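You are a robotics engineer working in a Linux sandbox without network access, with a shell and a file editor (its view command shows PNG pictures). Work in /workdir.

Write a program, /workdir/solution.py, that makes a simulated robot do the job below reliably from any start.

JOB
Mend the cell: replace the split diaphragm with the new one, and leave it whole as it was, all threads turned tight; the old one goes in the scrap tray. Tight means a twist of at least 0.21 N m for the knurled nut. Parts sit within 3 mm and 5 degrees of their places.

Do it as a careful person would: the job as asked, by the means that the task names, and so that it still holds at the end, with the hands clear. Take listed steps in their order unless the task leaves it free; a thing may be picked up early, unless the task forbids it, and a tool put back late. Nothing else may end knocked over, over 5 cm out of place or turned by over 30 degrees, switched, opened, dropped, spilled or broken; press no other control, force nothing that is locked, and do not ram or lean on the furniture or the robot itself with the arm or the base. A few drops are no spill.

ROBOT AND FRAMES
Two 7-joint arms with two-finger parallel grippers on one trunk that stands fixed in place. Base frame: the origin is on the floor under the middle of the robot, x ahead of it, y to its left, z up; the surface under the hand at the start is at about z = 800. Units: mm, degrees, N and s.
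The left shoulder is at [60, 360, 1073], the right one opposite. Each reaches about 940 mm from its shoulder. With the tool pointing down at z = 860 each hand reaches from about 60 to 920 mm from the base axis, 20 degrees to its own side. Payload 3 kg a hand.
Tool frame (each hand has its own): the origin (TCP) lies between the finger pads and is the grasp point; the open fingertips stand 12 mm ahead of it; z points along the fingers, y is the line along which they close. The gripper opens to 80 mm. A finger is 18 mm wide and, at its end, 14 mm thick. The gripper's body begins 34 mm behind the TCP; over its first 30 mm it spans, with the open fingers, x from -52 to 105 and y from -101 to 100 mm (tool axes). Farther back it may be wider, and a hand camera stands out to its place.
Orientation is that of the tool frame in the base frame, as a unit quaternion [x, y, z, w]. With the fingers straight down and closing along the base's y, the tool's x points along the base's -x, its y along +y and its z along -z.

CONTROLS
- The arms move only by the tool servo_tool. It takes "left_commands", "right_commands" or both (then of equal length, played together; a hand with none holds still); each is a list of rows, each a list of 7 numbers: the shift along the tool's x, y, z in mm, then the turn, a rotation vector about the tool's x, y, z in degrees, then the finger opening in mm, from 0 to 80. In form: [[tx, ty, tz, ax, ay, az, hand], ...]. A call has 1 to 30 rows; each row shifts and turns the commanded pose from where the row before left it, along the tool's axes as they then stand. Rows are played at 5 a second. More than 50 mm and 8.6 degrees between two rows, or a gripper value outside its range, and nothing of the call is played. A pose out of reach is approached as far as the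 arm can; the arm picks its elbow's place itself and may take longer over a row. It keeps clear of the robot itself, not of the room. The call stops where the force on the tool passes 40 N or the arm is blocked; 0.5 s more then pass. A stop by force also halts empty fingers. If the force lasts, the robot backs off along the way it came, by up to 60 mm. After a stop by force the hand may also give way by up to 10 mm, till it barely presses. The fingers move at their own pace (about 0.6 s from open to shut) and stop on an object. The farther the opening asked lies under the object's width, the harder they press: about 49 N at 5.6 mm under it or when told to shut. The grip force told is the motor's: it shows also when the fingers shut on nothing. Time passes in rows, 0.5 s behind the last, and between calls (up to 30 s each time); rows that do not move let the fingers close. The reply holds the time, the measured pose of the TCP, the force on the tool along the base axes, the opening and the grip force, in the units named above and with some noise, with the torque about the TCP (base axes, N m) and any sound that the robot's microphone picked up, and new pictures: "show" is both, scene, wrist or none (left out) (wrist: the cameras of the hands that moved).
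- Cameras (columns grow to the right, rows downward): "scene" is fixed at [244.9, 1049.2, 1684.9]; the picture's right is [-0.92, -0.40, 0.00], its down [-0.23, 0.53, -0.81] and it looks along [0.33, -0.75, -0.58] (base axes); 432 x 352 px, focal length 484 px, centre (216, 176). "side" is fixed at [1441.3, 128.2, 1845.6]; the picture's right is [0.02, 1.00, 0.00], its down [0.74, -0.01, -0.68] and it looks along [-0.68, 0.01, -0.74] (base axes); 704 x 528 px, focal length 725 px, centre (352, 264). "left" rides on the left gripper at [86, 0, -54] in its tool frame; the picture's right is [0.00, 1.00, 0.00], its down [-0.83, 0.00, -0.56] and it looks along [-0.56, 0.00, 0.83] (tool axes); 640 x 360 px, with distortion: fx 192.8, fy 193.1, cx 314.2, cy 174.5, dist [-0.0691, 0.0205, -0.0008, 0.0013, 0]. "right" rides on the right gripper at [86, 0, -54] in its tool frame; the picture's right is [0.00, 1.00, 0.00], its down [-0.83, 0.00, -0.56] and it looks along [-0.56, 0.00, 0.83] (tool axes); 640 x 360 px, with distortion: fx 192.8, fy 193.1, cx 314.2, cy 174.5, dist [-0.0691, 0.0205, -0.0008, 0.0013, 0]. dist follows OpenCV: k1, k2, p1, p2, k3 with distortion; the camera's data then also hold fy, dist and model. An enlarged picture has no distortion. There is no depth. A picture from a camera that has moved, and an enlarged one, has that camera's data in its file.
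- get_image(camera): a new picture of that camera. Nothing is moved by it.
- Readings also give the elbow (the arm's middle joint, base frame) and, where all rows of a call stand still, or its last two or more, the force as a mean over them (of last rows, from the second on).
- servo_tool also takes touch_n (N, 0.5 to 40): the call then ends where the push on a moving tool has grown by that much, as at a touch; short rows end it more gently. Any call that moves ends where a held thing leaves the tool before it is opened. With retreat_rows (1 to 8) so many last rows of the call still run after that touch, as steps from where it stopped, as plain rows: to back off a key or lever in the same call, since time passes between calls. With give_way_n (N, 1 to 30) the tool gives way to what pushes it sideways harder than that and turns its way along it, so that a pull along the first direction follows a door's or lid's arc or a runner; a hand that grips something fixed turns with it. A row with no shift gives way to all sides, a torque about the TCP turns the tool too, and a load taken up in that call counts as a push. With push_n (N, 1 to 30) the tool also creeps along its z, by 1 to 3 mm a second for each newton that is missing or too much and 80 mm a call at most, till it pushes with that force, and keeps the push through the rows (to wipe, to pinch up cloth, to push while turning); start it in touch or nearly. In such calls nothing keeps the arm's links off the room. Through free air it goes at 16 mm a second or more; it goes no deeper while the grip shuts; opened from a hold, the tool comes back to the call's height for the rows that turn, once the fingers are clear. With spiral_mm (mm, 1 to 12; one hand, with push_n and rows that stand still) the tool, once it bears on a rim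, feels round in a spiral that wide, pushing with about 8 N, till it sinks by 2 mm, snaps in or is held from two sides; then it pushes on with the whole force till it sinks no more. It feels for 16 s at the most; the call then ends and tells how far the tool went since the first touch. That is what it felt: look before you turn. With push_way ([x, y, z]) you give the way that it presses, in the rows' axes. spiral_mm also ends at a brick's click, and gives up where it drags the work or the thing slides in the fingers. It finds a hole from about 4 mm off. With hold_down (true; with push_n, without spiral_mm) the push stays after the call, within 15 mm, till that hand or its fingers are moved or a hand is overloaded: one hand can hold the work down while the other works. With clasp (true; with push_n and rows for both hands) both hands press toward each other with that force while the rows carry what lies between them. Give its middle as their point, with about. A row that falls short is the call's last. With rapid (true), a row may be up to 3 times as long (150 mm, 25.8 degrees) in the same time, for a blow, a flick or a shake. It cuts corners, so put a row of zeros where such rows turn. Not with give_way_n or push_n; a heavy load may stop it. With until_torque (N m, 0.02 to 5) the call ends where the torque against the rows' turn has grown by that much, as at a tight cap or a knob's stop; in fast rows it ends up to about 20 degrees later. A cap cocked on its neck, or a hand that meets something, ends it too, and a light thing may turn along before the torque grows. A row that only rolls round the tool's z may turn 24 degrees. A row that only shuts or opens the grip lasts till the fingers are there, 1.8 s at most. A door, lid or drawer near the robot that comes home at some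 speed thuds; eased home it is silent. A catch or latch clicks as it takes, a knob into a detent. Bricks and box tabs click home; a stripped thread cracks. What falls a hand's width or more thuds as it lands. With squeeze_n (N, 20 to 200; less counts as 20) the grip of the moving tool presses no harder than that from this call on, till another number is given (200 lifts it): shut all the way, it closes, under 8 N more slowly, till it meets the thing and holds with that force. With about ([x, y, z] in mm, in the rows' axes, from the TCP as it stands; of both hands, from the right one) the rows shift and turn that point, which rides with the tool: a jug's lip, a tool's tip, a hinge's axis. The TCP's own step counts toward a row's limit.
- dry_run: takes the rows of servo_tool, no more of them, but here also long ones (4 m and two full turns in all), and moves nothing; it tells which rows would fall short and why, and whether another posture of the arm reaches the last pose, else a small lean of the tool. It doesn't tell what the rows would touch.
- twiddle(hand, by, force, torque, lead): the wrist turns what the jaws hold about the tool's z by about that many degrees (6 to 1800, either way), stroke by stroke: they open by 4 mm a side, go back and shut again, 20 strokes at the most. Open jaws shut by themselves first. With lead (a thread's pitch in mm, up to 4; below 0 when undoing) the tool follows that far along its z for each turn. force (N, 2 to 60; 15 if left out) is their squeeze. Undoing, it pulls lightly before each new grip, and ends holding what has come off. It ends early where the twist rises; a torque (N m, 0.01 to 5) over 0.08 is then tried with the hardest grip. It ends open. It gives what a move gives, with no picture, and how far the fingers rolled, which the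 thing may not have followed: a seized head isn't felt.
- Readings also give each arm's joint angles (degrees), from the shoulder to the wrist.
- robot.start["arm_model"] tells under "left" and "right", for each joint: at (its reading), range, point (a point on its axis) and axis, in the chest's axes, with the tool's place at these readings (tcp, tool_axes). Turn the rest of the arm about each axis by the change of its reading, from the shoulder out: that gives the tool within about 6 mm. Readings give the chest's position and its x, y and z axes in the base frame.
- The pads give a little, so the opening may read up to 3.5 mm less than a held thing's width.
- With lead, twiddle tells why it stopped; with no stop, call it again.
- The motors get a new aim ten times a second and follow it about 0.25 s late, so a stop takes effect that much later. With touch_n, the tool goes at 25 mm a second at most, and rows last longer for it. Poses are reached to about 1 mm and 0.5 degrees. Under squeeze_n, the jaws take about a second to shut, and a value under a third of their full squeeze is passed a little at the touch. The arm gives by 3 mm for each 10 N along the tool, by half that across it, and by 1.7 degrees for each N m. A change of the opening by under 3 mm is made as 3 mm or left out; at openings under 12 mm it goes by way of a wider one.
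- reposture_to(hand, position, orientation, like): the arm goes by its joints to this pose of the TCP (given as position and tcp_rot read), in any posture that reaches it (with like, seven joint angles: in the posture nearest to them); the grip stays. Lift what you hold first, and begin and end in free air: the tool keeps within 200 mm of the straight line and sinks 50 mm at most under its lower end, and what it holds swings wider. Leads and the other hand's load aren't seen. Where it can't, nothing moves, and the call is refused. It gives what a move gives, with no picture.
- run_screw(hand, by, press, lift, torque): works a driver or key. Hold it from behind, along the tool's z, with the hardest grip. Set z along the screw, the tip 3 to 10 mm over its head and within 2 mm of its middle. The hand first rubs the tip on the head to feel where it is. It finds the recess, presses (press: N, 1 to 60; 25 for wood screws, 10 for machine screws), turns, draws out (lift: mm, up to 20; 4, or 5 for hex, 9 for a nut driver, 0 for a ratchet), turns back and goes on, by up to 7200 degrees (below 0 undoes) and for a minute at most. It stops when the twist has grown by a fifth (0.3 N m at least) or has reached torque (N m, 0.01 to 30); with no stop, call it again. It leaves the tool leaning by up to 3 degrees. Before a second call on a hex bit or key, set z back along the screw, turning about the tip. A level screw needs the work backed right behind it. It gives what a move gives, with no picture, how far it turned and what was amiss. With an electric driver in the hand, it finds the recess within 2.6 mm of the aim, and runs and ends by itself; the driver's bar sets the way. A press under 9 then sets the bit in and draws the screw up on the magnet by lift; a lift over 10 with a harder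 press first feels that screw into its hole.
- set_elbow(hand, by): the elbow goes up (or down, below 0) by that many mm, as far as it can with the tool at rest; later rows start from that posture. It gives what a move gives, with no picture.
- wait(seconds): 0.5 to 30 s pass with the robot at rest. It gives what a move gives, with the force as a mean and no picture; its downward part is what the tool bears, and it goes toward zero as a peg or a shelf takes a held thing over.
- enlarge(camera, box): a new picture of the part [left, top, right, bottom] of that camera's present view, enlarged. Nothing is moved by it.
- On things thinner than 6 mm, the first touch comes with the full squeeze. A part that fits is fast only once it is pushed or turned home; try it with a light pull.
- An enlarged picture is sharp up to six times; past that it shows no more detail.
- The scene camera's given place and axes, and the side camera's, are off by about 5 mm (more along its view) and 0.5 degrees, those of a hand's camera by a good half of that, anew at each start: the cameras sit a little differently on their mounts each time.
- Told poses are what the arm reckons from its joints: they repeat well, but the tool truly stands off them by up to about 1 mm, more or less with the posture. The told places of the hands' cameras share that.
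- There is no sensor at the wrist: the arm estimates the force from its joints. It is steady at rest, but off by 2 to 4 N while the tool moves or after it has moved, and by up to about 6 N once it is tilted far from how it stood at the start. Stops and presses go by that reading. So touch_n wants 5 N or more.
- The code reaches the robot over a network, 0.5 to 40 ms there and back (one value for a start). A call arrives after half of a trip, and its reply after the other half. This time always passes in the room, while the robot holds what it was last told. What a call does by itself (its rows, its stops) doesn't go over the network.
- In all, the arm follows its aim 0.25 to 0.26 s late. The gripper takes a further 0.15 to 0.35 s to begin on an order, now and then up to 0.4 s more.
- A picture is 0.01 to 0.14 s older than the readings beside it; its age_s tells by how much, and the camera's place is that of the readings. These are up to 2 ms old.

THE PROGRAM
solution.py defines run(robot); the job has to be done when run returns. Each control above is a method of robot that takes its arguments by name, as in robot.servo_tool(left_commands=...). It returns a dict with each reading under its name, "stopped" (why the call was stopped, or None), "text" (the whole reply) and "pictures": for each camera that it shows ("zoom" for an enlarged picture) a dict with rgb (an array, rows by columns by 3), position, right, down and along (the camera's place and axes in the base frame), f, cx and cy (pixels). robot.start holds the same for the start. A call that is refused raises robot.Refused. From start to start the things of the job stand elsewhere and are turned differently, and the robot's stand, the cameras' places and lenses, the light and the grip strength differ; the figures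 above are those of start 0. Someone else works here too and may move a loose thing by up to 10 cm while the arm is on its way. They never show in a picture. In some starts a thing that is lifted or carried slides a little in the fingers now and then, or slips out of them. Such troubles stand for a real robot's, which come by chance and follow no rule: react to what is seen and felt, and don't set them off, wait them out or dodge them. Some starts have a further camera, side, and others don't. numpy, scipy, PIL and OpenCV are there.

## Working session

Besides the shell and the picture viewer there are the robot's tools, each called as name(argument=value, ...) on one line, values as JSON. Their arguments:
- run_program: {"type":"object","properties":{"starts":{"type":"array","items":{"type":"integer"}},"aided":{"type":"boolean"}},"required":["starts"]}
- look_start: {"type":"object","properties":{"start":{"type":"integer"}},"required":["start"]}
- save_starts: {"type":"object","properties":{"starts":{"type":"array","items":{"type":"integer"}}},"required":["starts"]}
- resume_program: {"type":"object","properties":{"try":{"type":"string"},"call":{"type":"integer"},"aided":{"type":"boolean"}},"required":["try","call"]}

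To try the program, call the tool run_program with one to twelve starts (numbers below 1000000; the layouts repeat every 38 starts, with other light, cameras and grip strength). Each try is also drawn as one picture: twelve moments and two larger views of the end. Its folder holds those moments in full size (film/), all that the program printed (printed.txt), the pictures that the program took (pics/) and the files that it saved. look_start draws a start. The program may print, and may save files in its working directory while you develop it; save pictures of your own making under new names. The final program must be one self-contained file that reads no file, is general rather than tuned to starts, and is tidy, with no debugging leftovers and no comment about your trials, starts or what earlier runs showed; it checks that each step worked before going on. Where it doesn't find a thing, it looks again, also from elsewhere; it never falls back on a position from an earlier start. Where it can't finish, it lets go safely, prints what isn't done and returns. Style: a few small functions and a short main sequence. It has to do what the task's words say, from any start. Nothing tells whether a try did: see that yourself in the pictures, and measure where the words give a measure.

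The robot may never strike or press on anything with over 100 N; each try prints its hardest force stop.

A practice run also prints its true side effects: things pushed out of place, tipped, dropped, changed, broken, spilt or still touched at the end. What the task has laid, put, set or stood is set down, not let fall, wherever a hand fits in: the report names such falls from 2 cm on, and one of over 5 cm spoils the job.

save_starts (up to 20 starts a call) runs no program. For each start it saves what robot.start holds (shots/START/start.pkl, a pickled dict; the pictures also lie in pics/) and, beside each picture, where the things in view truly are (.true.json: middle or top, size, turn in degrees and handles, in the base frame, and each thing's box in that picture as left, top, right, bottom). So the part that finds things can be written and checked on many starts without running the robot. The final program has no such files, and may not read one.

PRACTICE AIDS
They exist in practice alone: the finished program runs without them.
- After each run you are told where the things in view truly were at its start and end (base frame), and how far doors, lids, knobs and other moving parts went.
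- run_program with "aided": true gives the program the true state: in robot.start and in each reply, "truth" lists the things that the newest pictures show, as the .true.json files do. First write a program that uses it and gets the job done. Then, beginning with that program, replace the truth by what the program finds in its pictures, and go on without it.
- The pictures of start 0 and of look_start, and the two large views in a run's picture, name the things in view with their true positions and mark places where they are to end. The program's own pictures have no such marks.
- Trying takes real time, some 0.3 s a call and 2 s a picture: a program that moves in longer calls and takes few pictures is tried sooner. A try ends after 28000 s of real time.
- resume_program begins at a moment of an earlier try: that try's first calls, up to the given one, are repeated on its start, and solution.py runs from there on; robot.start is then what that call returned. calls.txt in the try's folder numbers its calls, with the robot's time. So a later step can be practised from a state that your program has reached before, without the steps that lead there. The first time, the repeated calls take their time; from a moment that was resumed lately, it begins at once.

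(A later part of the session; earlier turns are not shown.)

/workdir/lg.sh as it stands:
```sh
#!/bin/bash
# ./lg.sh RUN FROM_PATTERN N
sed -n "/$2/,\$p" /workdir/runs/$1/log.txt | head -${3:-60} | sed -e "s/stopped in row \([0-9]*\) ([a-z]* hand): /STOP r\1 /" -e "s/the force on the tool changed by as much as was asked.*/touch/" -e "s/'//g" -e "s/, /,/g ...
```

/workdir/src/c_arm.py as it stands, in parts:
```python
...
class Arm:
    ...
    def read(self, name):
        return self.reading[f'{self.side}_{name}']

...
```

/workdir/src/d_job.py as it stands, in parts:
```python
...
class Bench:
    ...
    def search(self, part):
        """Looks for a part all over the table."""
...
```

```bash
cd /workdir && for s in 9 13; do echo "#### $s"; ./lg.sh 016_start$s "===== fit the new" 70 200 | sed '/===== fit the flange/,$d' ; done
```

```text
#### 9
 437.0 ===== fit the new diaphragm call 245
 440.6 #246 r 12 {} p [784.6,-137.9,873.3] F [-0.4,1.0,1.5] T [-0.16,0.08,0.1] o 63.4 0.0 j [15,52,4,69,-3,60,1] 
 441.7 #247 r 1 {} p [784.9,-137.8,873.9] F [-0.6,0.0,1.9] T [0.04,0.01,0.2] o 68.4 0.1 j [15,52,4,69,-3,60,1] 
 441.7 SIGHT #248 new diaphragm near [ 785.92 -138.38 810.91 -2.95] -> OK [ 785.08 -138.99 810.89 -0.13 0.39 -2.95] q 0.84 [(new diaph,[784.0,-139.0,805.0],0,30.0)]
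 444.6 #249 r 11 {touch_n: 8} p [784.0,-137.9,826.2] F [0.8,0.0,0.7] T [-0.05,0.0,0.02] o 68.4 0.0 j [15,56,4,69,-3,56,2] 
 445.7 #250 r 3 {touch_n: 8} p [784.8,-139.8,818.6] F [1.2,-0.6,1.7] T [0.03,0.28,-0.12] o 68.4 0.1 j [14,56,4,69,-3,55,1] 
 446.6 #251 r 2 {touch_n: 8} p [785.5,-138.4,814.5] F [1.3,-1.7,2.3] T [0.16,0.17,-0.16] o 68.4 0.0 j [15,57,4,68,-4,55,1] 
 448.0 #252 r 1 {squeeze_n: 45} p [785.5,-138.3,814.9] F [1.7,-1.4,3.1] T [0.14,0.23,-0.12] o 43.9 3.9 j [15,57,4,68,-4,55,1] 
 450.3 #253 r 9 {touch_n: 20} p [785.3,-138.5,849.9] F [0.2,-0.3,1.1] T [0.08,0.03,-0.21] o 43.9 4.4 j [15,54,4,69,-3,58,1] 
 453.7 #254 r 13 {} p [500.1,0.2,848.5] F [2.0,1.0,-0.1] T [-0.16,0.44,-0.05] o 43.9 3.9 j [27,24,12,123,-9,34,6] 
 453.7 SIGHT #255 new diaphragm near [500. 0. 846. 39.11] -> OK [498.81 -0.15 845.77 0.07 1.75 39.11] q 0.99 [(new diaph,[499.0,0.0,839.0],0,51.0)]
 455.8 #256 r 7 {touch_n: 6} p [501.6,-0.4,820.1] F [-1.0,0.8,2.4] T [-0.09,0.03,-0.11] o 43.9 3.9 j [28,27,11,124,-11,29,8] 
 457.6 #257 r 8 {touch_n: 6} p [501.9,-0.4,813.0] F [0.7,0.4,1.2] T [-0.04,0.01,0.14] o 43.9 3.7 j [28,28,11,123,-11,28,8] STOP r7 touch
 458.8 #258 r 1 {} p [501.9,-0.4,813.0] F [0.2,0.3,1.5] T [-0.02,-0.02,0.13] o 63.1 0.0 j [28,28,11,123,-11,28,8] 
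 460.3 #259 r 5 {} p [501.6,-0.6,873.0] F [2.1,-2.4,1.9] T [0.25,0.32,-0.06] o 63.1 0.1 j [26,20,13,124,-8,35,6] 
 460.3 SIGHT #260 new diaphragm near [500. 0. 811. 39.11] -> OK [500.73 -0.11 810.94 0.02 0.75 39.11] q 0.81 [(new diaph,[500.0,-1.0,805.0],0,51.0)]
 465.9 #261 r 24 {} p [379.0,-503.1,1131.7] F [1.9,-0.1,0.8] T [0.13,0.36,-0.07] o 63.1 0.1 j [-4,-40,-17,145,-11,74,-14] 
 471.3 #262 l 24 {} p [504.0,0.6,874.7] F [-0.8,0.1,2.7] T [0.02,0.01,0.13] o 57.5 0.0 j [29,21,10,123,-6,37,4] 
 472.3 #263 l 1 {} p [504.0,0.6,874.8] F [-0.8,0.0,2.7] T [0.03,0.01,0.13] o 67.5 0.1 j [29,21,10,123,-6,37,4] 
 472.3 SIGHT #264 new diaphragm near [500.73 -0.11 810.94 39.11] -> OK [500.51 -0.47 810.79 0.62 0.03 39.11] q 0.87 [(new diaph,[500.0,-1.0,805.0],0,51.0)]
 475.1 #265 l 11 {touch_n: 8} p [503.6,0.3,826.7] F [0.2,-0.7,3.1] T [0.06,0.02,0.15] o 67.5 0.1 j [32,26,7,123,-6,31,4] 
 476.2 #266 l 3 {touch_n: 8} p [501.3,-0.7,818.2] F [-0.1,-0.3,2.7] T [0.04,0.0,0.12] o 67.5 0.0 j [32,27,7,123,-6,30,4] 
 477.2 #267 l 2 {touch_n: 8} p [499.7,0.2,815.0] F [-0.6,0.2,2.4] T [0.03,-0.03,0.12] o 67.5 0.0 j [32,28,7,123,-6,30,5] 
 478.3 #268 l 1 {squeeze_n: 45} p [499.7,0.2,815.0] F [-0.4,0.1,2.4] T [0.03,-0.01,0.12] o 45.5 3.6 j [32,28,7,123,-6,30,5] 
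 480.7 #269 l 9 {touch_n: 20} p [499.3,0.3,849.6] F [-1.2,0.5,0.8] T [0.06,0.0,-0.01] o 45.5 3.4 j [32,23,8,124,-5,34,4] 
 483.5 #270 l 14 {} p [714.1,39.5,931.3] F [0.3,0.5,1.2] T [0.01,0.03,-0.01] o 44.5 0.0 j [20,40,8,80,-6,60,-28] STOP r11 the held thing left the tool; the commanded pose is now the 
 483.5 SETBACK the new diaphragm slipped out of the fingers
 484.7 #271 l 1 {} p [713.9,39.3,931.4] F [0.3,0.8,1.1] T [0.02,0.0,0.0] o 79.6 0.1 j [20,40,8,80,-6,60,-28] 
 486.9 #272 l 8 {rapid: True} p [696.8,48.8,1000.4] F [0.4,0.2,1.8] T [0.09,0.05,0.03] o 79.6 0.0 j [23,32,3,83,-2,65,1] 
 486.9 SIGHT #273 new diaphragm near [714.1 39.5 845. 39.11] -> NONE [753.3 46.16 846. -0.04 0.12 39.11] q 0.36 []
 490.8 #274 l 10 {rapid: True} p [614.4,40.1,1100.9] F [1.5,-1.5,2.2] T [0.27,0.29,0.14] o 79.6 0.1 j [28,15,2,94,-1,71,30] 
 490.8 SIGHT #276 new diaphragm near [621.1 -55. 811. 39.11] -> OK [622.1 -56.8 811.51 -0.82 -0.23 39.11] q 0.84 [(new diaph,[621.0,-57.0,805.0],0,-169.0)]
 494.5 #277 l 13 {} p [621.2,-58.8,875.8] F [-1.7,-0.8,1.4] T [0.11,-0.23,0.1] o 79.6 0.0 j [33,39,4,90,-3,50,38] 
 495.7 #278 l 1 {} p [621.2,-58.8,875.8] F [-1.7,-0.7,1.5] T [0.1,-0.22,0.1] o 67.5 0.0 j [33,39,4,90,-3,50,38] 
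 495.7 SIGHT #279 new diaphragm near [622.1 -56.8 811.51 39.11] -> OK [621.7 -57.26 810.7 0.33 0.18 39.11] q 0.87 [(new diaph,[621.0,-57.0,805.0],0,-169.0)]
 498.5 #280 l 11 {touch_n: 8} p [621.7,-58.7,826.6] F [-1.1,-0.7,2.6] T [0.11,0.01,0.06] o 67.5 0.0 j [33,44,4,90,-4,46,38] 
 499.6 #281 l 3 {touch_n: 8} p [620.9,-57.4,818.4] F [-0.5,0.2,1.8] T [0.04,-0.03,0.1] o 67.5 0.1 j [33,45,4,90,-4,45,38] 
 500.6 #282 l 2 {touch_n: 8} p [622.3,-57.1,813.9] F [-0.7,0.3,1.7] T [-0.04,-0.02,0.19] o 67.5 0.1 j [33,46,4,90,-4,45,38] 
 501.8 #283 l 1 {squeeze_n: 45} p [622.3,-57.2,814.2] F [-0.5,0.3,2.0] T [-0.07,-0.01,0.18] o 45.4 3.2 j [33,46,4,90,-4,45,38] 
 504.1 #284 l 9 {touch_n: 20} p [622.3,-57.2,849.6] F [0.1,0.7,1.5] T [0.0,-0.02,0.03] o 45.4 2.8 j [33,42,4,90,-3,48,38] 
 507.1 #285 l 12 {} p [749.9,45.6,895.5] F [-1.0,-0.8,1.4] T [0.1,-0.18,0.1] o 45.4 3.5 j [23,50,2,69,-2,61,25] 
 507.1 SIGHT #286 new diaphragm near [749.92 44.83 893. -0.54] -> OK [748.65 45.15 892.64 0.2 0.82 -0.54] q 0.96 [(new diaph,[749.0,45.0,887.0],0,-169.0)]
 508.6 #287 l 4 {touch_n: 8} p [750.7,45.8,882.5] F [0.1,-0.7,1.6] T [0.13,0.04,0.01] o 45.4 2.6 j [23,50,2,70,-2,59,25] 
 509.8 #288 l 3 {touch_n: 8} p [750.8,45.3,875.2] F [0.1,0.1,2.1] T [0.01,0.09,0.06] o 45.4 3.4 j [23,51,2,70,-2,58,25] 
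 510.7 #289 l 2 {touch_n: 8} p [751.1,45.4,871.1] F [0.2,0.5,2.4] T [0.05,0.08,0.07] o 45.4 3.1 j [23,51,2,70,-2,58,25] 
 512.5 #290 l 10 {touch_n: 8} p [751.8,45.5,866.5] F [0.9,-0.2,3.0] T [0.02,0.03,0.03] o 45.6 3.9 j [23,52,2,70,-2,58,25] STOP r6 touch
 515.1 #291 l 10 {touch_n: 25} p [752.8,44.8,857.7] F [-1.6,3.3,15.2] T [0.36,0.17,-0.28] o 52.1 30.4 j [23,53,2,69,-2,57,25] 
 516.6 #292 l 1 {} p [753.4,45.4,857.7] F [1.0,0.9,1.7] T [-0.03,0.13,0.02] o 62.5 0.0 j [23,53,2,69,-2,57,25] 
 518.2 #293 l 5 {} p [751.8,45.2,909.1] F [-1.0,0.5,1.2] T [0.06,-0.08,-0.06] o 62.5 0.1 j [23,48,2,69,-2,62,25] 
 518.2 SIGHT #294 new diaphragm near [749.92 44.83 858. -0.54] -> OK [750.45 44.91 857.7 0.16 0.37 -0.54] q 0.78 [(new diaph,[750.0,45.0,852.0],0,-170.0)]
#### 13
 380.0 ===== fit the new diaphragm call 198
 383.9 #199 r 14 {} p [824.4,-99.3,874.2] F [0.9,0.6,-0.1] T [0.07,0.0,-0.05] o 62.6 0.1 j [17,61,4,54,-4,60,2] 
 385.0 #200 r 1 {} p [824.6,-99.2,874.6] F [0.9,-0.4,-0.7] T [0.11,-0.01,-0.01] o 68.5 0.1 j [17,60,4,55,-4,59,2] 
 385.0 SIGHT #201 new diaphragm near [826.24 -99. 811.58 -1.03] -> OK [828.35 -97.97 810.75 -0.19 0.31 -1.03] q 0.87 [(new diaph,[828.0,-98.0,805.0],0,167.0)]
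 387.8 #202 r 11 {touch_n: 8} p [826.9,-98.8,825.6] F [-0.2,0.4,-0.3] T [0.0,-0.13,0.04] o 68.5 0.1 j [17,66,4,52,-4,56,2] 
 388.9 #203 r 3 {touch_n: 8} p [826.9,-98.4,819.2] F [2.4,0.0,-0.7] T [-0.07,0.17,0.12] o 68.5 0.1 j [17,67,4,51,-4,56,2] 
 389.8 #204 r 2 {touch_n: 8} p [827.0,-98.5,815.4] F [-0.5,-1.1,0.4] T [0.14,-0.04,0.17] o 68.5 0.0 j [17,67,4,51,-4,56,2] 
 390.9 #205 r 1 {squeeze_n: 45} p [827.0,-98.4,815.4] F [-0.2,0.0,-1.1] T [0.0,-0.11,0.13] o 45.3 3.8 j [17,68,4,50,-4,57,2] 
 393.3 #206 r 9 {touch_n: 20} p [827.8,-98.3,850.7] F [0.8,0.7,-0.6] T [0.03,0.11,-0.01] o 45.1 3.5 j [17,64,4,51,-4,60,2] 
 396.8 #207 r 14 {} p [498.5,-1.8,851.4] F [0.5,0.3,-1.0] T [-0.11,0.0,0.14] o 45.1 3.4 j [22,22,16,128,-10,25,-12] 
 396.8 SIGHT #208 new diaphragm near [500. 0. 846. 57.29] -> OK [498.68 -0.93 847.64 -0.15 0.42 57.29] q 0.93 [(new diaph,[499.0,0.0,842.0],0,-155.0)]
 398.9 #209 r 7 {touch_n: 6} p [499.4,-1.4,823.2] F [0.0,-0.6,-0.3] T [0.05,-0.1,0.02] o 45.1 3.7 j [23,26,14,128,-12,21,-11] 
 400.9 #210 r 8 {touch_n: 6} p [499.3,-1.1,813.6] F [0.2,0.9,-0.4] T [0.01,-0.1,0.17] o 45.1 3.2 j [24,28,14,127,-12,20,-10] STOP r7 touch
 401.8 #211 r 1 {} p [499.3,-1.1,813.6] F [0.2,1.0,-0.3] T [0.0,-0.1,0.16] o 63.2 0.2 j [24,28,14,127,-12,20,-10] 
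 403.3 #212 r 5 {} p [499.3,-1.3,873.5] F [0.0,1.1,-0.7] T [-0.28,-0.14,-0.09] o 63.2 0.1 j [21,19,18,128,-8,27,-13] 
 403.3 SIGHT #213 new diaphragm near [500. 0. 811. 57.29] -> OK [499.6 0.18 810.88 -0.15 0.59 57.29] q 0.86 [(new diaph,[500.0,0.0,805.0],0,-156.0)]
 408.9 #214 r 24 {} p [380.4,-505.6,1128.4] F [-0.5,-0.2,-2.0] T [-0.14,0.08,-0.02] o 63.2 0.0 j [-12,-38,-10,145,-6,73,-19] 
 414.2 #215 l 24 {} p [499.9,0.5,874.4] F [0.7,0.8,0.7] T [-0.14,0.24,-0.09] o 57.4 0.0 j [43,20,-4,124,2,36,-1] 
 415.1 #216 l 1 {} p [499.8,0.5,874.4] F [0.8,0.7,0.6] T [-0.13,0.25,-0.09] o 68.5 0.0 j [43,20,-4,124,2,36,-1] 
 415.1 SIGHT #217 new diaphragm near [499.6 0.18 810.88 57.29] -> OK [500.02 -0.15 811.04 0.65 -0.03 57.29] q 0.87 [(new diaph,[500.0,0.0,805.0],0,-156.0)]
 417.9 #218 l 11 {touch_n: 8} p [501.0,-0.1,826.9] F [1.7,0.7,0.7] T [-0.17,0.11,0.08] o 68.5 0.1 j [43,26,-3,123,3,31,-2] 
 419.0 #219 l 3 {touch_n: 8} p [499.8,-0.3,818.3] F [1.1,0.3,0.4] T [-0.02,0.22,-0.04] o 68.5 0.1 j [43,27,-3,123,3,30,-2] 
 419.9 #220 l 2 {touch_n: 8} p [500.1,-0.4,814.8] F [0.4,-0.5,0.7] T [-0.13,0.14,0.05] o 68.5 0.0 j [43,28,-3,123,3,30,-2] 
 421.2 #221 l 1 {squeeze_n: 45} p [500.2,-0.4,814.6] F [0.6,-0.9,0.8] T [-0.09,0.03,0.07] o 43.8 5.2 j [43,28,-3,123,3,30,-2] 
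 423.5 #222 l 9 {touch_n: 20} p [499.9,-0.0,849.4] F [0.7,0.6,0.5] T [-0.17,0.15,-0.2] o 43.8 4.7 j [43,23,-3,124,2,33,-1] 
 426.7 #223 l 13 {} p [698.8,102.8,895.9] F [0.6,1.4,1.3] T [-0.21,0.18,-0.12] o 43.8 4.2 j [33,36,-13,94,9,51,12] 
 426.7 SIGHT #224 new diaphragm near [697.31 102.94 893. -4.24] -> OK [698.84 102.66 892.14 -0.06 0.5 -4.24] q 0.96 [(new diaph,[698.0,103.0,887.0],0,-121.0)]
 428.1 #225 l 4 {touch_n: 8} p [698.2,102.2,883.1] F [1.6,1.4,0.9] T [-0.25,0.26,0.12] o 43.8 4.6 j [33,37,-12,94,9,50,12] 
 429.2 #226 l 3 {touch_n: 8} p [697.6,102.8,875.8] F [0.5,0.9,1.1] T [-0.19,-0.18,-0.06] o 43.8 4.3 j [33,38,-12,94,10,49,12] 
 430.2 #227 l 2 {touch_n: 8} p [697.0,103.9,871.9] F [0.7,1.0,0.8] T [-0.26,0.07,-0.03] o 43.8 4.2 j [32,38,-12,94,10,48,12] 
 431.7 #228 l 10 {touch_n: 8} p [697.3,103.7,869.3] F [0.6,0.7,1.1] T [-0.2,0.01,0.07] o 43.8 4.3 j [32,38,-12,94,10,48,12] STOP r5 touch
 434.4 #229 l 11 {touch_n: 25} p [699.2,102.8,867.2] F [2.7,-0.3,5.3] T [-0.02,0.04,-0.05] o 37.8 10.9 j [32,38,-12,95,10,47,12] STOP r11 touch
 436.3 #230 l 7 {touch_n: 32} p [698.3,102.8,894.1] F [1.5,-0.1,0.6] T [-0.03,0.0,0.06] o 45.8 3.0 j [32,36,-12,95,9,49,12] 
 436.3 SETBACK the new diaphragm does not go home
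 438.1 #231 l 6 {} p [697.3,103.3,897.3] F [0.6,0.3,0.4] T [-0.21,0.17,0.0] o 45.8 3.4 j [33,36,-12,94,9,51,13] 
 438.1 SIGHT #232 new diaphragm near [697.31 102.94 893. -4.07] -> OK [702.03 101.23 893.42 1.54 -2.16 -4.07] q 0.59 [(new diaph,[697.0,104.0,892.0],1,-123.0)]
 441.4 #233 l 12 {} p [533.8,136.1,850.3] F [1.3,0.8,0.3] T [-0.17,0.26,0.06] o 45.8 2.7 j [33,18,-7,131,6,33,-5] 
 441.4 SIGHT #234 new diaphragm near [537.31 132.94 846. -25.44] -> OK [533.69 135.94 850.25 -0.36 3.52 -25.44] q 0.99 [(new diaph,[533.0,137.0,845.0],3,-145.0)]
 443.7 #235 l 8 {touch_n: 6} p [537.4,132.9,819.8] F [0.5,0.6,0.9] T [-0.13,0.23,0.02] o 45.8 3.0 j [34,22,-8,132,9,25,-7] 
 445.2 #236 l 8 {touch_n: 6} p [537.3,132.8,813.0] F [0.3,0.5,1.9] T [-0.14,0.03,0.14] o 45.8 3.1 j [34,23,-8,132,9,24,-7] STOP r5 touch
 446.1 #237 l 1 {} p [537.3,132.8,813.1] F [0.3,0.7,1.8] T [-0.09,0.06,0.12] o 62.7 0.0 j [34,23,-8,132,9,24,-7] 
 447.6 #238 l 5 {} p [537.5,132.6,872.7] F [0.9,0.9,0.0] T [-0.04,0.21,-0.09] o 62.7 0.1 j [35,15,-9,132,6,32,-4] 
 447.6 SIGHT #239 new diaphragm near [537.31 132.94 811. -25.44] -> OK [536.88 132.66 810.85 0.01 0.6 -25.44] q 0.83 [(new diaph,[537.0,133.0,805.0],0,-145.0)]
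 447.6 SETBACK the new diaphragm sat badly in the fingers
 449.6 #240 l 6 {} p [537.0,133.0,874.5] F [-0.6,0.5,0.4] T [-0.11,-0.04,-0.01] o 62.7 0.0 j [35,15,-10,132,5,33,-3] 
 450.7 #241 l 1 {} p [537.1,133.0,874.4] F [-0.6,0.5,0.5] T [-0.08,-0.06,-0.01] o 67.7 0.2 j [35,15,-10,132,5,33,-3] 
 450.7 SIGHT #242 new diaphragm near [536.88 132.66 810.85 -25.44] -> OK [536.73 132.81 810.93 -0.05 0.46 -25.44] q 0.87 [(new diaph,[537.0,133.0,805.0],0,-145.0)]
 453.5 #243 l 11 {touch_n: 8} p [536.9,132.5,826.8] F [0.4,0.7,0.6] T [-0.23,0.02,0.23] o 67.7 0.0 j [34,22,-8,132,6,27,-4] 
 454.6 #244 l 3 {touch_n: 8} p [537.0,132.6,817.8] F [1.0,1.1,0.3] T [-0.21,-0.03,0.13] o 67.7 0.0 j [34,23,-8,132,7,26,-5] 
 455.5 #245 l 2 {touch_n: 8} p [537.0,132.5,814.9] F [1.4,0.6,0.2] T [-0.24,0.05,0.13] o 67.7 0.1 j [34,23,-8,131,7,25,-5] 
 456.8 #246 l 1 {squeeze_n: 45} p [537.0,132.5,814.9] F [1.5,0.6,0.3] T [-0.23,0.04,0.11] o 45.4 3.3 j [34,23,-8,132,7,25,-5] 
 459.1 #247 l 9 {touch_n: 20} p [536.9,133.0,850.0] F [1.8,1.5,0.9] T [-0.24,0.2,-0.04] o 45.4 3.4 j [34,18,-8,132,5,30,-4] 
 462.1 #248 l 12 {} p [697.8,102.5,896.4] F [1.2,1.8,1.3] T [-0.35,0.07,0.09] o 45.4 3.3 j [32,36,-12,94,9,51,13] 
 462.1 SIGHT #249 new diaphragm near [697.31 102.94 893. -4.03] -> OK [697.17 102.41 892.66 1.03 1.01 -4.03] q 0.91 [(new diaph,[697.0,103.0,887.0],0,-124.0)]
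 463.6 #250 l 4 {touch_n: 8} p [697.9,102.9,883.3] F [1.6,1.2,1.2] T [-0.28,0.01,0.17] o 45.4 3.4 j [32,37,-12,95,10,48,12] 
 464.7 #251 l 3 {touch_n: 8} p [697.7,103.0,876.1] F [1.4,1.1,1.6] T [-0.18,0.23,0.13] o 45.4 4.2 j [32,37,-11,95,10,47,12] 
 465.6 #252 l 2 {touch_n: 8} p [697.9,102.7,871.7] F [0.6,1.1,1.2] T [-0.16,-0.01,-0.12] o 45.4 3.7 j [32,38,-11,95,10,47,12] 
 467.7 #253 l 10 {touch_n: 8} p [698.4,103.1,863.8] F [0.8,1.1,0.2] T [-0.19,0.14,-0.07] o 46.1 6.0 j [31,39,-11,95,10,46,12] STOP r8 touch
 469.8 #254 l 8 {touch_n: 25} p [699.2,103.2,858.0] F [-1.7,3.1,14.2] T [-0.07,0.02,-0.05] o 46.6 9.0 j [31,39,-11,95,10,46,12] 
 471.3 #255 l 1 {} p [699.1,103.1,858.0] F [0.8,1.9,1.4] T [-0.28,-0.05,0.05] o 63.2 0.0 j [32,39,-11,95,10,46,12] 
 472.8 #256 l 5 {} p [698.3,102.6,911.0] F [0.4,0.4,0.2] T [-0.15,0.08,-0.12] o 63.2 0.1 j [32,34,-12,95,9,51,13] 
 472.8 SIGHT #257 new diaphragm near [697.31 102.94 858. -4.03] -> OK [697.48 103.13 857.77 0.08 0.47 -4.03] q 0.87 [(new diaph,[697.0,103.0,852.0],0,-134.0)]
```

```bash
cd /workdir && grep -l GAP runs/*/log.txt; grep -hE "GAP|press|SIGHT" $(grep -l GAP runs/*/log.txt) | cut -c1-240 | head -40; grep -hE -A0 "l 1 \{" $(grep -l GAP runs/*/log.txt) | cut -c1-200 | head -30
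```

```text
runs/012_start30/log.txt
  35.8 SIGHT #23 new diaphragm near [606.62  58.34 811.     0.  ] -> OK [607.13  57.19 812.46   0.18   0.03   0.  ] q 0.77 [('new diaph', [607.0, 58.0, 805.0], 0)]
  40.1 SIGHT #26 new diaphragm near [607.13  57.19 812.46   0.  ] -> OK [607.25  57.8  811.43  -0.04   0.29   0.  ] q 0.87 [('new diaph', [607.0, 58.0, 805.0], 0)]
  47.1 GAP 56 56.1 0.0 [('new diaphragm', [607.0, 58.0, 805.0], [54.0, 54.0, 11.0])]
  49.4 GAP 52 52.4 1.7 [('new diaphragm', [607.0, 57.0, 806.0], [54.0, 54.0, 11.0])]
  51.5 GAP 49 48.8 2.1 [('new diaphragm', [607.0, 57.0, 806.0], [54.0, 54.0, 11.0])]
  53.5 GAP 46 46.6 2.9 [('new diaphragm', [607.0, 57.0, 805.0], [54.0, 54.0, 11.0])]
  55.5 GAP 42 42.9 5.1 [('new diaphragm', [607.0, 57.0, 806.0], [54.0, 54.0, 11.0])]
  57.5 GAP 38 40.0 7.2 [('new diaphragm', [607.0, 57.0, 806.0], [54.0, 54.0, 11.0])]
  59.5 GAP 30 33.9 16.7 [('new diaphragm', [607.0, 57.0, 806.0], [54.0, 54.0, 11.0])]
  61.8 GAP 46 46.4 2.6 [('new diaphragm', [607.0, 57.0, 806.0], [54.0, 54.0, 11.0])]
  64.0 GAP 62 61.6 0.0 [('new diaphragm', [607.0, 57.0, 805.0], [54.0, 54.0, 11.0])]
  64.0 SIGHT #57 new diaphragm near [607.25  57.8  811.43   0.  ] -> OK [607.01  57.33 811.23  -0.05   0.47   0.  ] q 0.93 [('new diaph', [607.0, 57.0, 805.0], 0)]
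  67.6 SIGHT #60 new diaphragm near [607.01  57.33 846.23   0.  ] -> OK [611.67  57.49 840.38   0.2   -3.66   0.  ] q 0.99 [('new diaph', [607.0, 58.0, 839.0], 0)]
  70.3 SIGHT #62 new diaphragm near [607.01  57.33 846.23   0.  ] -> OK [611.49  57.29 840.25   0.36  -4.01   0.  ] q 1.00 [('new diaph', [607.0, 58.0, 839.0], 0)]
  75.3 press -0.933369947484266
  77.4 SIGHT #66 new diaphragm near [607.01  57.33 811.23   0.  ] -> OK [607.43  58.11 811.27  -0.02   0.37   0.  ] q 0.91 [('new diaph', [607.0, 58.0, 805.0], 0)]
  80.9 SIGHT #69 new diaphragm near [607.43  58.11 846.27   0.  ] -> OK [615.88  56.39 838.39  -0.15  -8.07   0.  ] q 0.94 [('new diaph', [607.0, 57.0, 841.0], 0)]
  83.6 SIGHT #71 new diaphragm near [607.43  58.11 846.27   0.  ] -> OK [615.52  56.32 837.82  -0.07  -7.66   0.  ] q 0.94 [('new diaph', [607.0, 57.0, 840.0], 0)]
  88.4 press -0.43336994748426605
  90.5 SIGHT #75 new diaphragm near [607.43  58.11 811.27   0.  ] -> OK [607.76  58.2  810.91  -0.03   0.37   0.  ] q 0.93 [('new diaph', [608.0, 58.0, 805.0], 0)]
  94.0 SIGHT #78 new diaphragm near [607.76  58.2  845.91   0.  ] -> OK [607.51  52.41 843.22   3.08  -4.95   0.  ] q 0.52 [('new diaph', [607.0, 57.0, 840.0], 0)]
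  96.7 SIGHT #80 new diaphragm near [607.76  58.2  845.91   0.  ] -> NONE [604.17  52.54 847.01  -0.19  -2.56   0.  ] q 0.49 [('new diaph', [607.0, 58.0, 840.0], 0)]
 101.4 press 0.8666300525156885
  20.3   #12 l 1 {} p [706.8, 78.4, 960.7] F [-0.9, 0.4, 0.2] T [-0.11, 0.08, 0.01] o 0.0 28.8 j [-10, 43, 45, 86, -32, 65, -148]  
--
  35.8   #21 l 1 {} p [624.4, 82.3, 1100.3] F [-2.4, 0.5, 1.3] T [-0.03, -0.2, -0.01] o 80.1 0.0 j [12, 14, 16, 97, -4, 70, 29]  
--
  40.1   #25 l 1 {} p [607.7, 57.3, 875.5] F [-0.6, 0.6, -0.1] T [0.0, 0.09, 0.05] o 68.0 0.1 j [16, 29, 14, 110, -10, 42, 30]  
--
  46.1   #30 l 1 {'squeeze_n': 200} p [606.4, 57.5, 815.5] F [-1.6, -0.3, 1.2] T [0.08, -0.05, 0.21] o 56.1 0.0 j [17, 35, 12, 110, -12, 36, 32]  
--
  48.4   #33 l 1 {'squeeze_n': 200} p [606.4, 57.5, 815.5] F [-1.7, -0.2, 1.2] T [0.09, -0.06, 0.21] o 52.6 1.8 j [17, 35, 12, 110, -12, 36, 32]  
--
  50.4   #36 l 1 {'squeeze_n': 200} p [606.4, 57.5, 815.5] F [-1.8, -0.2, 1.3] T [0.09, -0.08, 0.21] o 48.8 1.9 j [17, 35, 12, 110, -12, 36, 32]  
--
  52.4   #39 l 1 {'squeeze_n': 200} p [606.4, 57.4, 815.3] F [-2.0, -0.2, 3.0] T [0.1, -0.08, 0.22] o 46.6 2.5 j [17, 35, 12, 110, -12, 36, 32]  
--
  54.5   #42 l 1 {'squeeze_n': 200} p [606.3, 57.5, 815.3] F [-1.9, 0.0, 1.4] T [0.06, -0.06, 0.2] o 42.9 5.1 j [17, 35, 12, 110, -12, 36, 32]  
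--
  56.5   #45 l 1 {'squeeze_n': 200} p [606.5, 57.4, 815.3] F [-1.7, -0.3, 1.3] T [0.08, -0.07, 0.21] o 39.2 8.0 j [17, 35, 12, 110, -12, 36, 32]  
--
  58.5   #48 l 1 {'squeeze_n': 200} p [606.5, 57.4, 815.4] F [-1.7, -0.2, 1.2] T [0.08, -0.06, 0.2] o 34.1 17.0 j [17, 35, 12, 110, -12, 36, 32]  
--
  60.7   #51 l 1 {'squeeze_n': 200} p [606.5, 57.3, 815.5] F [-1.8, -0.2, 1.2] T [0.09, -0.07, 0.2] o 46.4 3.1 j [17, 35, 12, 110, -12, 36, 32]  
--
  63.0   #54 l 1 {'squeeze_n': 200} p [606.5, 57.3, 815.5] F [-1.7, -0.3, 1.2] T [0.08, -0.07, 0.21] o 61.6 0.1 j [17, 35, 12, 110, -12, 36, 32]  
--
  65.2   #58 l 1 {} p [606.5, 57.3, 815.6] F [-1.7, -0.3, 1.3] T [0.09, -0.06, 0.2] o 49.9 1.6 j [17, 35, 12, 110, -12, 36, 32]  
--
  76.4   #64 l 1 {} p [607.0, 57.7, 813.7] F [-1.2, -0.4, 0.1] T [0.0, 0.04, 0.2] o 63.8 0.1 j [16, 36, 14, 110, -14, 36, 33]  
--
  78.6   #67 l 1 {} p [606.9, 57.8, 814.9] F [-1.1, -0.7, -0.9] T [0.01, 0.03, 0.16] o 46.6 2.6 j [15, 35, 14, 110, -14, 36, 33]  
--
```

```bash
cd /workdir && sed -n '328,356p' runs/016_start2/log.txt | sed -e "s/'//g" -e "s/, /,/g" -e "s/  */ /g" | cut -c1-230; echo; sed -n '316,372p' runs/016_start9/log.txt | sed -e "s/'//g" -e "s/, /,/g" -e "s/  */ /g" | cut -c1-230
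```

```text
 568.5 ===== screw a nut on call 319
 572.6 #320 l 17 {rapid: True} p [597.0,364.0,883.6] F [2.0,0.1,1.0] T [-0.01,0.28,0.16] o 37.0 0.0 j [14,15,-14,130,7,36,-5] 
 573.7 #321 l 1 {} p [596.9,364.0,883.7] F [2.0,0.0,0.9] T [0.01,0.28,0.16] o 41.9 0.1 j [14,15,-14,130,7,36,-5] 
 573.7 SIGHT #322 nut near [597.47 363.9 820.29 0.35] -> OK [597.06 363.99 820.13 0.12 0.23 0.35] q 0.91 [(knurled n,[597.0,364.0,810.0],0,-113.0)]
 576.5 #323 l 11 {touch_n: 8} p [597.0,363.0,835.4] F [0.8,-2.7,2.3] T [0.35,0.23,0.12] o 41.9 0.1 j [15,22,-14,130,11,30,-8] 
 577.6 #324 l 3 {touch_n: 8} p [597.1,364.5,828.5] F [0.4,-2.3,1.0] T [0.26,0.14,0.08] o 41.9 0.1 j [15,23,-14,129,12,29,-8] 
 578.5 #325 l 2 {touch_n: 8} p [597.2,364.5,823.3] F [0.5,-1.3,1.5] T [0.22,0.09,0.26] o 41.9 0.0 j [14,24,-14,129,12,29,-8] 
 579.6 #326 l 1 {squeeze_n: 45} p [597.3,364.5,823.4] F [0.4,-1.5,1.5] T [0.24,0.1,0.25] o 26.4 39.5 j [14,24,-14,129,12,29,-8] 
 581.1 #327 l 9 {touch_n: 20} p [597.3,363.9,849.2] F [0.4,-2.7,-2.6] T [0.49,0.18,-0.1] o 18.8 0.0 j [15,20,-15,130,10,32,-7] stopped in row 6 (left hand): the held thing left the tool; the commanded pose is now the 
 581.1 SETBACK the nut slipped out of the fingers
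 582.2 #328 l 1 {} p [597.1,363.9,849.2] F [0.0,-2.5,-2.5] T [0.47,0.12,-0.08] o 79.9 0.1 j [15,20,-15,130,10,32,-7] 
 584.6 #329 l 9 {} p [577.1,363.5,1000.2] F [1.3,-2.9,1.0] T [0.49,0.2,0.24] o 79.9 0.0 j [17,0,-17,130,0,50,0] 
 584.6 SIGHT #330 nut near [597.3 363.9 845. 0.35] -> OK [595.93 364.14 821.45 0.6 -0.32 0.35] q 0.96 [(knurled n,[597.0,364.0,810.0],0,-109.0)]
 587.6 #331 l 8 {} p [595.8,364.0,885.2] F [2.0,-1.7,-0.6] T [0.27,0.37,0.2] o 79.9 0.0 j [15,15,-15,130,7,36,-4] 
 588.7 #332 l 1 {} p [595.7,364.0,885.2] F [2.1,-1.7,-0.6] T [0.28,0.39,0.19] o 41.6 0.0 j [15,15,-15,130,7,36,-4] 
 588.7 SIGHT #333 nut near [595.93 364.14 821.45 0.35] -> OK [596.65 363.5 820.26 0.14 0.18 0.35] q 0.93 [(knurled n,[597.0,364.0,810.0],0,-109.0)]
 591.5 #334 l 11 {touch_n: 8} p [596.9,363.7,836.6] F [1.1,-2.2,0.8] T [0.25,0.32,0.14] o 41.6 0.1 j [14,22,-13,130,10,30,-6] 
 592.6 #335 l 3 {touch_n: 8} p [596.9,363.3,828.1] F [1.4,-2.6,2.0] T [0.21,0.24,0.2] o 41.6 0.0 j [14,23,-13,130,10,29,-7] 
 593.5 #336 l 2 {touch_n: 8} p [596.7,363.3,823.8] F [0.9,-2.2,1.6] T [0.23,0.2,0.22] o 41.6 0.0 j [13,23,-13,130,10,28,-7] 
 595.3 #337 l 1 {squeeze_n: 45} p [596.6,363.2,823.7] F [1.2,-2.2,1.5] T [0.23,0.23,0.22] o 26.1 39.3 j [13,23,-13,130,10,28,-7] 
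 597.6 #338 l 9 {touch_n: 20} p [596.6,363.1,859.1] F [1.2,-0.8,-0.9] T [0.16,0.28,-0.1] o 26.1 40.4 j [14,18,-14,130,8,32,-5] 
 600.4 #339 l 11 {rapid: True} p [725.3,266.4,932.7] F [0.7,-1.0,0.9] T [0.21,0.08,0.08] o 26.1 39.6 j [28,32,-23,97,15,54,78] 
 600.4 SIGHT #340 nut near [725.55 266.76 929. 79.02] -> OK [725.74 267.4 929.04 0.24 0.09 79.02] q 0.98 [(knurled n,[725.0,267.0,919.0],0,-30.0)]
 602.0 #341 l 5 {touch_n: 8} p [725.1,266.1,915.8] F [-0.4,-1.3,-0.6] T [0.23,0.02,0.18] o 26.1 39.4 j [27,33,-22,98,16,52,78] 
 603.1 #342 l 3 {touch_n: 8} p [725.0,266.3,906.9] F [-0.4,-1.6,-0.2] T [0.38,0.06,0.19] o 26.1 39.4 j [27,34,-22,98,16,51,77] 
 604.0 #343 l 2 {touch_n: 8} p [724.8,264.8,903.6] F [0.7,-1.4,-0.3] T [0.25,0.27,0.08] o 26.1 40.2 j [27,34,-22,98,17,50,77] 
 605.8 #344 l 7 {touch_n: 8} p [725.6,265.8,897.5] F [2.0,-2.1,0.7] T [0.36,0.29,0.11] o 26.1 39.5 j [27,35,-22,98,17,50,77] stopped in row 7 (left hand): the force on the tool changed by as much as was asked; the c 
 610.9 #345 l 23 {rapid: True} p [726.4,266.4,896.5] F [-5.6,-0.2,3.0] T [0.19,0.07,0.19] o 26.1 39.8 j [-14,36,26,98,-19,50,-172] 
 612.5 #346 l 1 {} p [726.4,266.5,896.5] F [-0.6,-0.8,0.8] T [0.16,0.07,0.2] o 36.3 0.0 j [-14,36,26,98,-19,50,-171] 

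 543.9 ===== screw a nut on call 311
 546.9 #312 l 11 {} p [659.5,195.3,884.9] F [-0.7,0.0,1.4] T [0.12,-0.01,0.0] o 57.5 0.0 j [12,25,4,116,-3,35,2] 
 548.1 #313 l 1 {} p [659.4,195.3,884.7] F [-0.7,0.1,1.3] T [0.14,0.0,-0.02] o 41.5 0.1 j [12,25,4,116,-3,35,2] 
 548.1 SIGHT #314 nut near [659.77 194.88 819.76 -15.4 ] -> OK [659.5 194.9 820.07 0.16 0.15 -15.4 ] q 0.85 [(knurled n,[660.0,195.0,810.0],0,-123.0)]
 550.9 #315 l 11 {touch_n: 8} p [659.4,195.4,837.4] F [-0.3,0.7,2.3] T [-0.07,0.04,0.03] o 41.5 0.0 j [12,30,4,115,-4,30,2] 
 552.1 #316 l 3 {touch_n: 8} p [658.5,195.0,828.3] F [-0.9,0.6,2.5] T [-0.01,0.0,0.04] o 41.5 0.1 j [12,31,3,115,-4,28,2] 
 553.0 #317 l 2 {touch_n: 8} p [658.7,195.0,825.1] F [-0.7,0.1,2.5] T [0.08,0.18,0.05] o 41.5 0.1 j [12,32,3,115,-4,28,2] 
 554.2 #318 l 1 {squeeze_n: 45} p [658.7,195.0,825.0] F [-0.7,-0.1,2.5] T [0.1,0.13,0.05] o 26.3 36.4 j [12,32,3,115,-4,28,3] 
 556.5 #319 l 9 {touch_n: 20} p [658.8,194.9,859.8] F [0.5,-0.7,0.1] T [0.16,0.13,-0.03] o 26.3 36.2 j [12,27,4,116,-4,32,3] 
 559.6 #320 l 12 {} p [802.5,41.9,934.1] F [-0.3,0.4,0.4] T [0.03,-0.05,0.09] o 26.3 37.2 j [25,62,-3,43,-1,73,52] 
 559.6 SIGHT #321 nut near [803.85 42.05 929. 27.85] -> OK [803.59 42.35 928.83 -0.74 0.27 27.85] q 0.92 [(knurled n,[803.0,42.0,919.0],1,-80.0)]
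 562.9 #322 l 12 {} p [659.4,196.1,860.7] F [0.5,-0.4,1.2] T [0.07,0.14,0.05] o 26.1 36.9 j [12,27,3,116,-4,32,3] 
 562.9 SIGHT #323 nut near [659.92 194.83 855. -15.39] -> OK [660.74 195.73 854.25 0.53 0.18 -15.39] q 0.89 [(knurled n,[660.0,196.0,845.0],1,-123.0)]
 565.0 #324 l 7 {touch_n: 6} p [659.9,195.8,834.7] F [-0.7,0.5,1.9] T [-0.01,0.03,0.07] o 26.1 36.8 j [12,30,3,115,-4,29,3] 
 567.0 #325 l 8 {touch_n: 6} p [660.0,195.9,826.1] F [-0.6,0.6,2.2] T [0.03,-0.04,0.12] o 26.1 36.3 j [12,32,3,115,-4,28,3] stopped in row 7 (left hand): the force on the tool changed by as much as was asked; the c 
 568.1 #326 l 1 {} p [660.0,195.9,826.1] F [-0.5,0.4,2.4] T [0.02,-0.03,0.12] o 36.1 0.0 j [12,32,3,115,-4,28,3] 
 569.7 #327 l 5 {} p [659.3,195.6,885.8] F [-1.0,-0.4,0.6] T [0.01,-0.08,0.01] o 36.1 0.0 j [12,24,4,116,-4,34,3] 
 569.7 SIGHT #328 nut near [659.92 194.83 820. -15.39] -> OK [660.89 195.65 820.09 0.05 -0.03 -15.39] q 0.87 [(knurled n,[661.0,196.0,810.0],0,-123.0)]
 569.7 SETBACK the nut sat badly in the fingers
 571.6 #329 l 6 {} p [660.4,196.3,884.7] F [-0.8,-0.1,1.4] T [0.05,-0.02,0.04] o 36.1 0.1 j [11,25,4,115,-3,35,2] 
 572.5 #330 l 1 {} p [660.3,196.3,884.7] F [-1.0,-0.2,1.5] T [0.06,-0.03,0.04] o 41.1 0.0 j [11,25,4,115,-3,35,2] 
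 572.5 SIGHT #331 nut near [660.89 195.65 820.09 -15.39] -> OK [660.98 195.71 819.95 0.1 -0.03 -15.39] q 0.87 [(knurled n,[661.0,196.0,810.0],0,-123.0)]
 575.4 #332 l 11 {touch_n: 8} p [660.3,195.9,836.3] F [-0.8,-0.5,1.9] T [0.11,0.02,0.02] o 41.1 0.0 j [12,30,4,115,-4,30,3] 
 576.5 #333 l 3 {touch_n: 8} p [660.2,196.1,829.0] F [-0.3,0.1,1.0] T [0.02,0.06,0.05] o 41.1 0.1 j [12,31,4,115,-4,29,3] 
 577.5 #334 l 2 {touch_n: 8} p [660.2,196.0,823.9] F [0.1,-0.1,1.4] T [0.13,0.1,0.19] o 41.1 0.0 j [12,32,4,115,-4,28,3] 
 578.6 #335 l 1 {squeeze_n: 45} p [660.2,196.0,823.9] F [0.1,-0.1,1.5] T [0.13,0.11,0.19] o 26.3 30.4 j [12,32,4,115,-4,28,3] 
 581.0 #336 l 9 {touch_n: 20} p [660.1,195.9,859.5] F [0.0,0.7,-0.7] T [-0.04,0.03,-0.05] o 26.3 30.3 j [11,28,4,115,-4,32,2] 
 584.0 #337 l 12 {} p [801.7,41.2,933.3] F [-0.2,1.0,0.8] T [-0.01,0.03,-0.05] o 26.3 30.1 j [26,61,-3,44,-2,72,52] 
 584.0 SIGHT #338 nut near [803.85 42.05 929. 27.85] -> OK [802.74 41.55 929.11 0.16 -0.39 27.85] q 0.98 [(knurled n,[802.0,42.0,919.0],0,-80.0)]
 585.7 #339 l 5 {touch_n: 8} p [801.7,41.2,916.3] F [-0.2,0.8,2.0] T [0.02,0.05,0.09] o 26.3 30.6 j [26,62,-3,45,-2,70,52] 
 586.9 #340 l 3 {touch_n: 8} p [803.9,42.1,907.2] F [-0.5,0.0,1.3] T [-0.01,-0.01,-0.01] o 26.3 30.1 j [25,63,-3,44,-2,70,52] 
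 587.8 #341 l 2 {touch_n: 8} p [802.7,41.7,903.8] F [0.0,0.0,1.7] T [0.03,0.04,0.11] o 26.3 30.3 j [25,63,-3,45,-2,69,52] 
 589.2 #342 l 7 {touch_n: 8} p [802.7,41.0,898.0] F [-0.6,0.7,3.3] T [-0.05,-0.07,0.08] o 26.3 29.7 j [25,63,-3,46,-2,69,52] stopped in row 5 (left hand): the force on the tool changed by as much as was asked; the c 
 591.6 #343 l 9 {rapid: True} p [803.2,43.0,897.5] F [-0.3,-0.9,3.7] T [0.22,-0.03,0.03] o 26.3 30.0 j [15,63,15,46,-11,68,-49] 
 592.7 #344 l 1 {} p [802.5,43.0,896.2] F [0.0,-0.5,1.2] T [0.21,0.05,0.13] o 36.3 0.0 j [15,63,15,47,-11,68,-49] 
 594.3 #345 l 5 {} p [802.3,43.1,955.9] F [-0.2,-0.3,1.0] T [0.06,0.01,-0.06] o 36.3 0.1 j [16,61,16,42,-10,74,-49] 
 594.3 SIGHT #346 nut near [803.85 42.05 894. 0. ] -> OK [803.65 42.13 892.94 -0.12 -0.14 -0. ] q 0.98 [(knurled n,[804.0,42.0,883.0],0,178.0)]
 597.1 #347 l 11 {rapid: True} p [802.8,42.0,930.5] F [0.2,0.1,0.8] T [0.03,0.11,0.04] o 36.3 0.0 j [25,62,-3,42,-2,73,55] 
 597.9 #348 l 1 {} p [802.8,42.0,930.7] F [0.1,0.2,0.9] T [0.03,0.11,0.03] o 36.3 0.2 j [25,62,-3,42,-2,73,55] 
 599.6 #349 l 6 {touch_n: 8} p [803.2,41.9,907.6] F [-0.3,-0.8,1.6] T [0.1,-0.06,0.11] o 36.3 0.1 j [25,64,-3,43,-2,71,55] 
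 600.8 #350 l 3 {touch_n: 8} p [802.5,41.6,900.6] F [-0.1,-0.8,2.6] T [0.06,-0.01,0.11] o 36.3 0.1 j [26,64,-3,44,-2,70,55] 
 601.7 #351 l 2 {touch_n: 8} p [802.9,41.3,896.0] F [-0.3,-0.2,1.8] T [0.08,0.0,0.02] o 36.3 0.1 j [26,64,-3,44,-2,70,55] 
 603.0 #352 l 1 {squeeze_n: 25} p [803.0,41.2,895.9] F [0.2,-0.5,1.8] T [0.11,0.04,0.04] o 26.5 22.1 j [26,64,-3,44,-2,70,55] 
 604.6 #353 l 5 {rapid: True} p [803.5,42.3,895.4] F [2.3,-1.7,3.3] T [-0.06,-0.03,-0.05] o 26.4 21.3 j [15,64,16,45,-11,69,-52] 
 605.7 #354 l 1 {} p [803.4,43.2,894.1] F [-1.4,0.1,1.2] T [-0.04,-0.18,-0.09] o 36.4 0.0 j [15,64,16,46,-11,68,-52] 
 607.7 #355 l 7 {rapid: True} p [802.9,41.0,895.8] F [-0.2,-0.5,0.4] T [0.14,0.02,0.08] o 36.4 0.0 j [26,64,-4,44,-1,69,56] 
 609.6 #356 l 1 {squeeze_n: 25} p [802.9,41.1,895.9] F [-0.4,-0.4,0.3] T [0.13,0.02,0.1] o 26.4 22.4 j [26,64,-4,44,-1,69,56] 
 611.1 #357 l 5 {rapid: True} p [803.4,42.5,895.3] F [0.4,-2.5,2.4] T [0.17,-0.03,-0.06] o 26.4 22.3 j [15,64,16,45,-11,69,-52] 
 612.1 #358 l 1 {} p [803.4,43.1,893.4] F [-0.8,-0.4,1.1] T [0.1,-0.03,-0.03] o 36.4 0.0 j [15,64,15,45,-11,69,-52] 
 614.0 #359 l 7 {rapid: True} p [803.2,41.5,895.6] F [-0.3,-1.3,2.5] T [0.21,-0.03,0.04] o 36.4 0.0 j [26,63,-4,45,-1,68,56] 
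 615.8 #360 l 1 {squeeze_n: 25} p [803.2,41.5,895.4] F [-0.3,-1.3,2.1] T [0.23,-0.02,0.09] o 26.4 22.2 j [26,63,-4,45,-1,68,56] 
 617.3 #361 l 5 {rapid: True} p [803.4,42.1,895.1] F [0.3,-3.4,3.3] T [0.01,-0.11,0.1] o 26.4 22.4 j [16,64,15,45,-11,69,-52] 
 618.5 #362 l 1 {} p [803.3,43.3,894.3] F [-1.1,-0.7,2.6] T [0.12,-0.11,0.06] o 36.4 0.1 j [15,64,15,46,-11,68,-52] 
 620.4 #363 l 7 {rapid: True} p [802.7,40.8,895.2] F [0.1,-2.2,1.1] T [0.27,0.07,0.14] o 36.4 0.0 j [26,64,-4,45,-1,69,55] 
 622.1 #364 l 1 {squeeze_n: 25} p [802.7,41.3,895.9] F [4.4,-5.2,1.3] T [0.26,0.07,0.14] o 26.3 22.7 j [26,63,-4,45,-1,69,55] 
 623.7 #365 l 5 {rapid: True} p [803.3,42.7,895.5] F [3.0,-4.6,2.6] T [0.23,0.06,0.08] o 26.3 22.4 j [15,64,15,46,-10,68,-52] 
 625.7 #366 l 1 {} p [803.3,42.7,895.6] F [-0.6,-1.5,2.1] T [0.22,-0.08,0.05] o 36.3 0.2 j [15,64,15,46,-10,69,-53] 
```

```bash
cd /workdir && python3 - <<'EOF'
import re,numpy as np
for s in (1,2,9,10,13,20):
    L=open(f'runs/016_start{s}/log.txt').read().split('===== tighten')[1].split('\n')
    T=lambda l: float(re.search(r'T \[(.*?)\]',l).group(1).split(',')[2])
    aft=[T(L[i-1]) for i,l in enumerate(L) if 'TWIST' in l]
    bef=[T(L[i-2]) for i,l in enumerate(L) if 'TWIST' in l]
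    shut=[T(L[i-3]) for i,l in enumerate(L) if 'TWIST' in l]
    g=[float(re.search(r' o [\d.]+ ([\d.]+)',L[i-3]).group(1)) for i,l in enumerate(L) if 'TWIST' in l]
    full=[float(re.search(r' o [\d.]+ ([\d.]+)',l).group(1)) for l in open(f'runs/016_start{s}/log.txt') if "'squeeze_n': 200" in l]
    print(s,'after %.2f±%.2f [%.2f %.2f]'%(np.mean(aft),np.std(aft),min(aft),max(aft)),'before %.2f±%.2f'%(np.mean(bef),np.std(bef)),'shut %.2f±%.2f'%(np.mean(shut),np.std(shut)),'grip',np.mean(g).round(1),'full',np.mean(full).round(1),min(full),max(full))
EOF
```

```text
1 after 0.05±0.06 [-0.10 0.18] before 0.05±0.08 shut 0.04±0.11 grip 36.3 full 40.5 36.6 45.7
2 after 0.12±0.07 [-0.02 0.30] before 0.12±0.08 shut 0.12±0.15 grip 35.0 full 35.7 32.0 40.3
9 after 0.10±0.06 [-0.04 0.23] before 0.26±0.09 shut 0.17±0.11 grip 32.6 full 32.5 29.4 37.3
10 after 0.09±0.05 [-0.05 0.19] before 0.05±0.09 shut 0.10±0.12 grip 37.9 full 42.6 38.4 48.5
13 after 0.02±0.10 [-0.18 0.23] before -0.03±0.12 shut -0.00±0.15 grip 36.2 full 40.1 36.8 45.7
20 after 0.08±0.07 [-0.06 0.20] before 0.19±0.09 shut 0.12±0.15 grip 33.4 full 35.3 31.8 39.9
```

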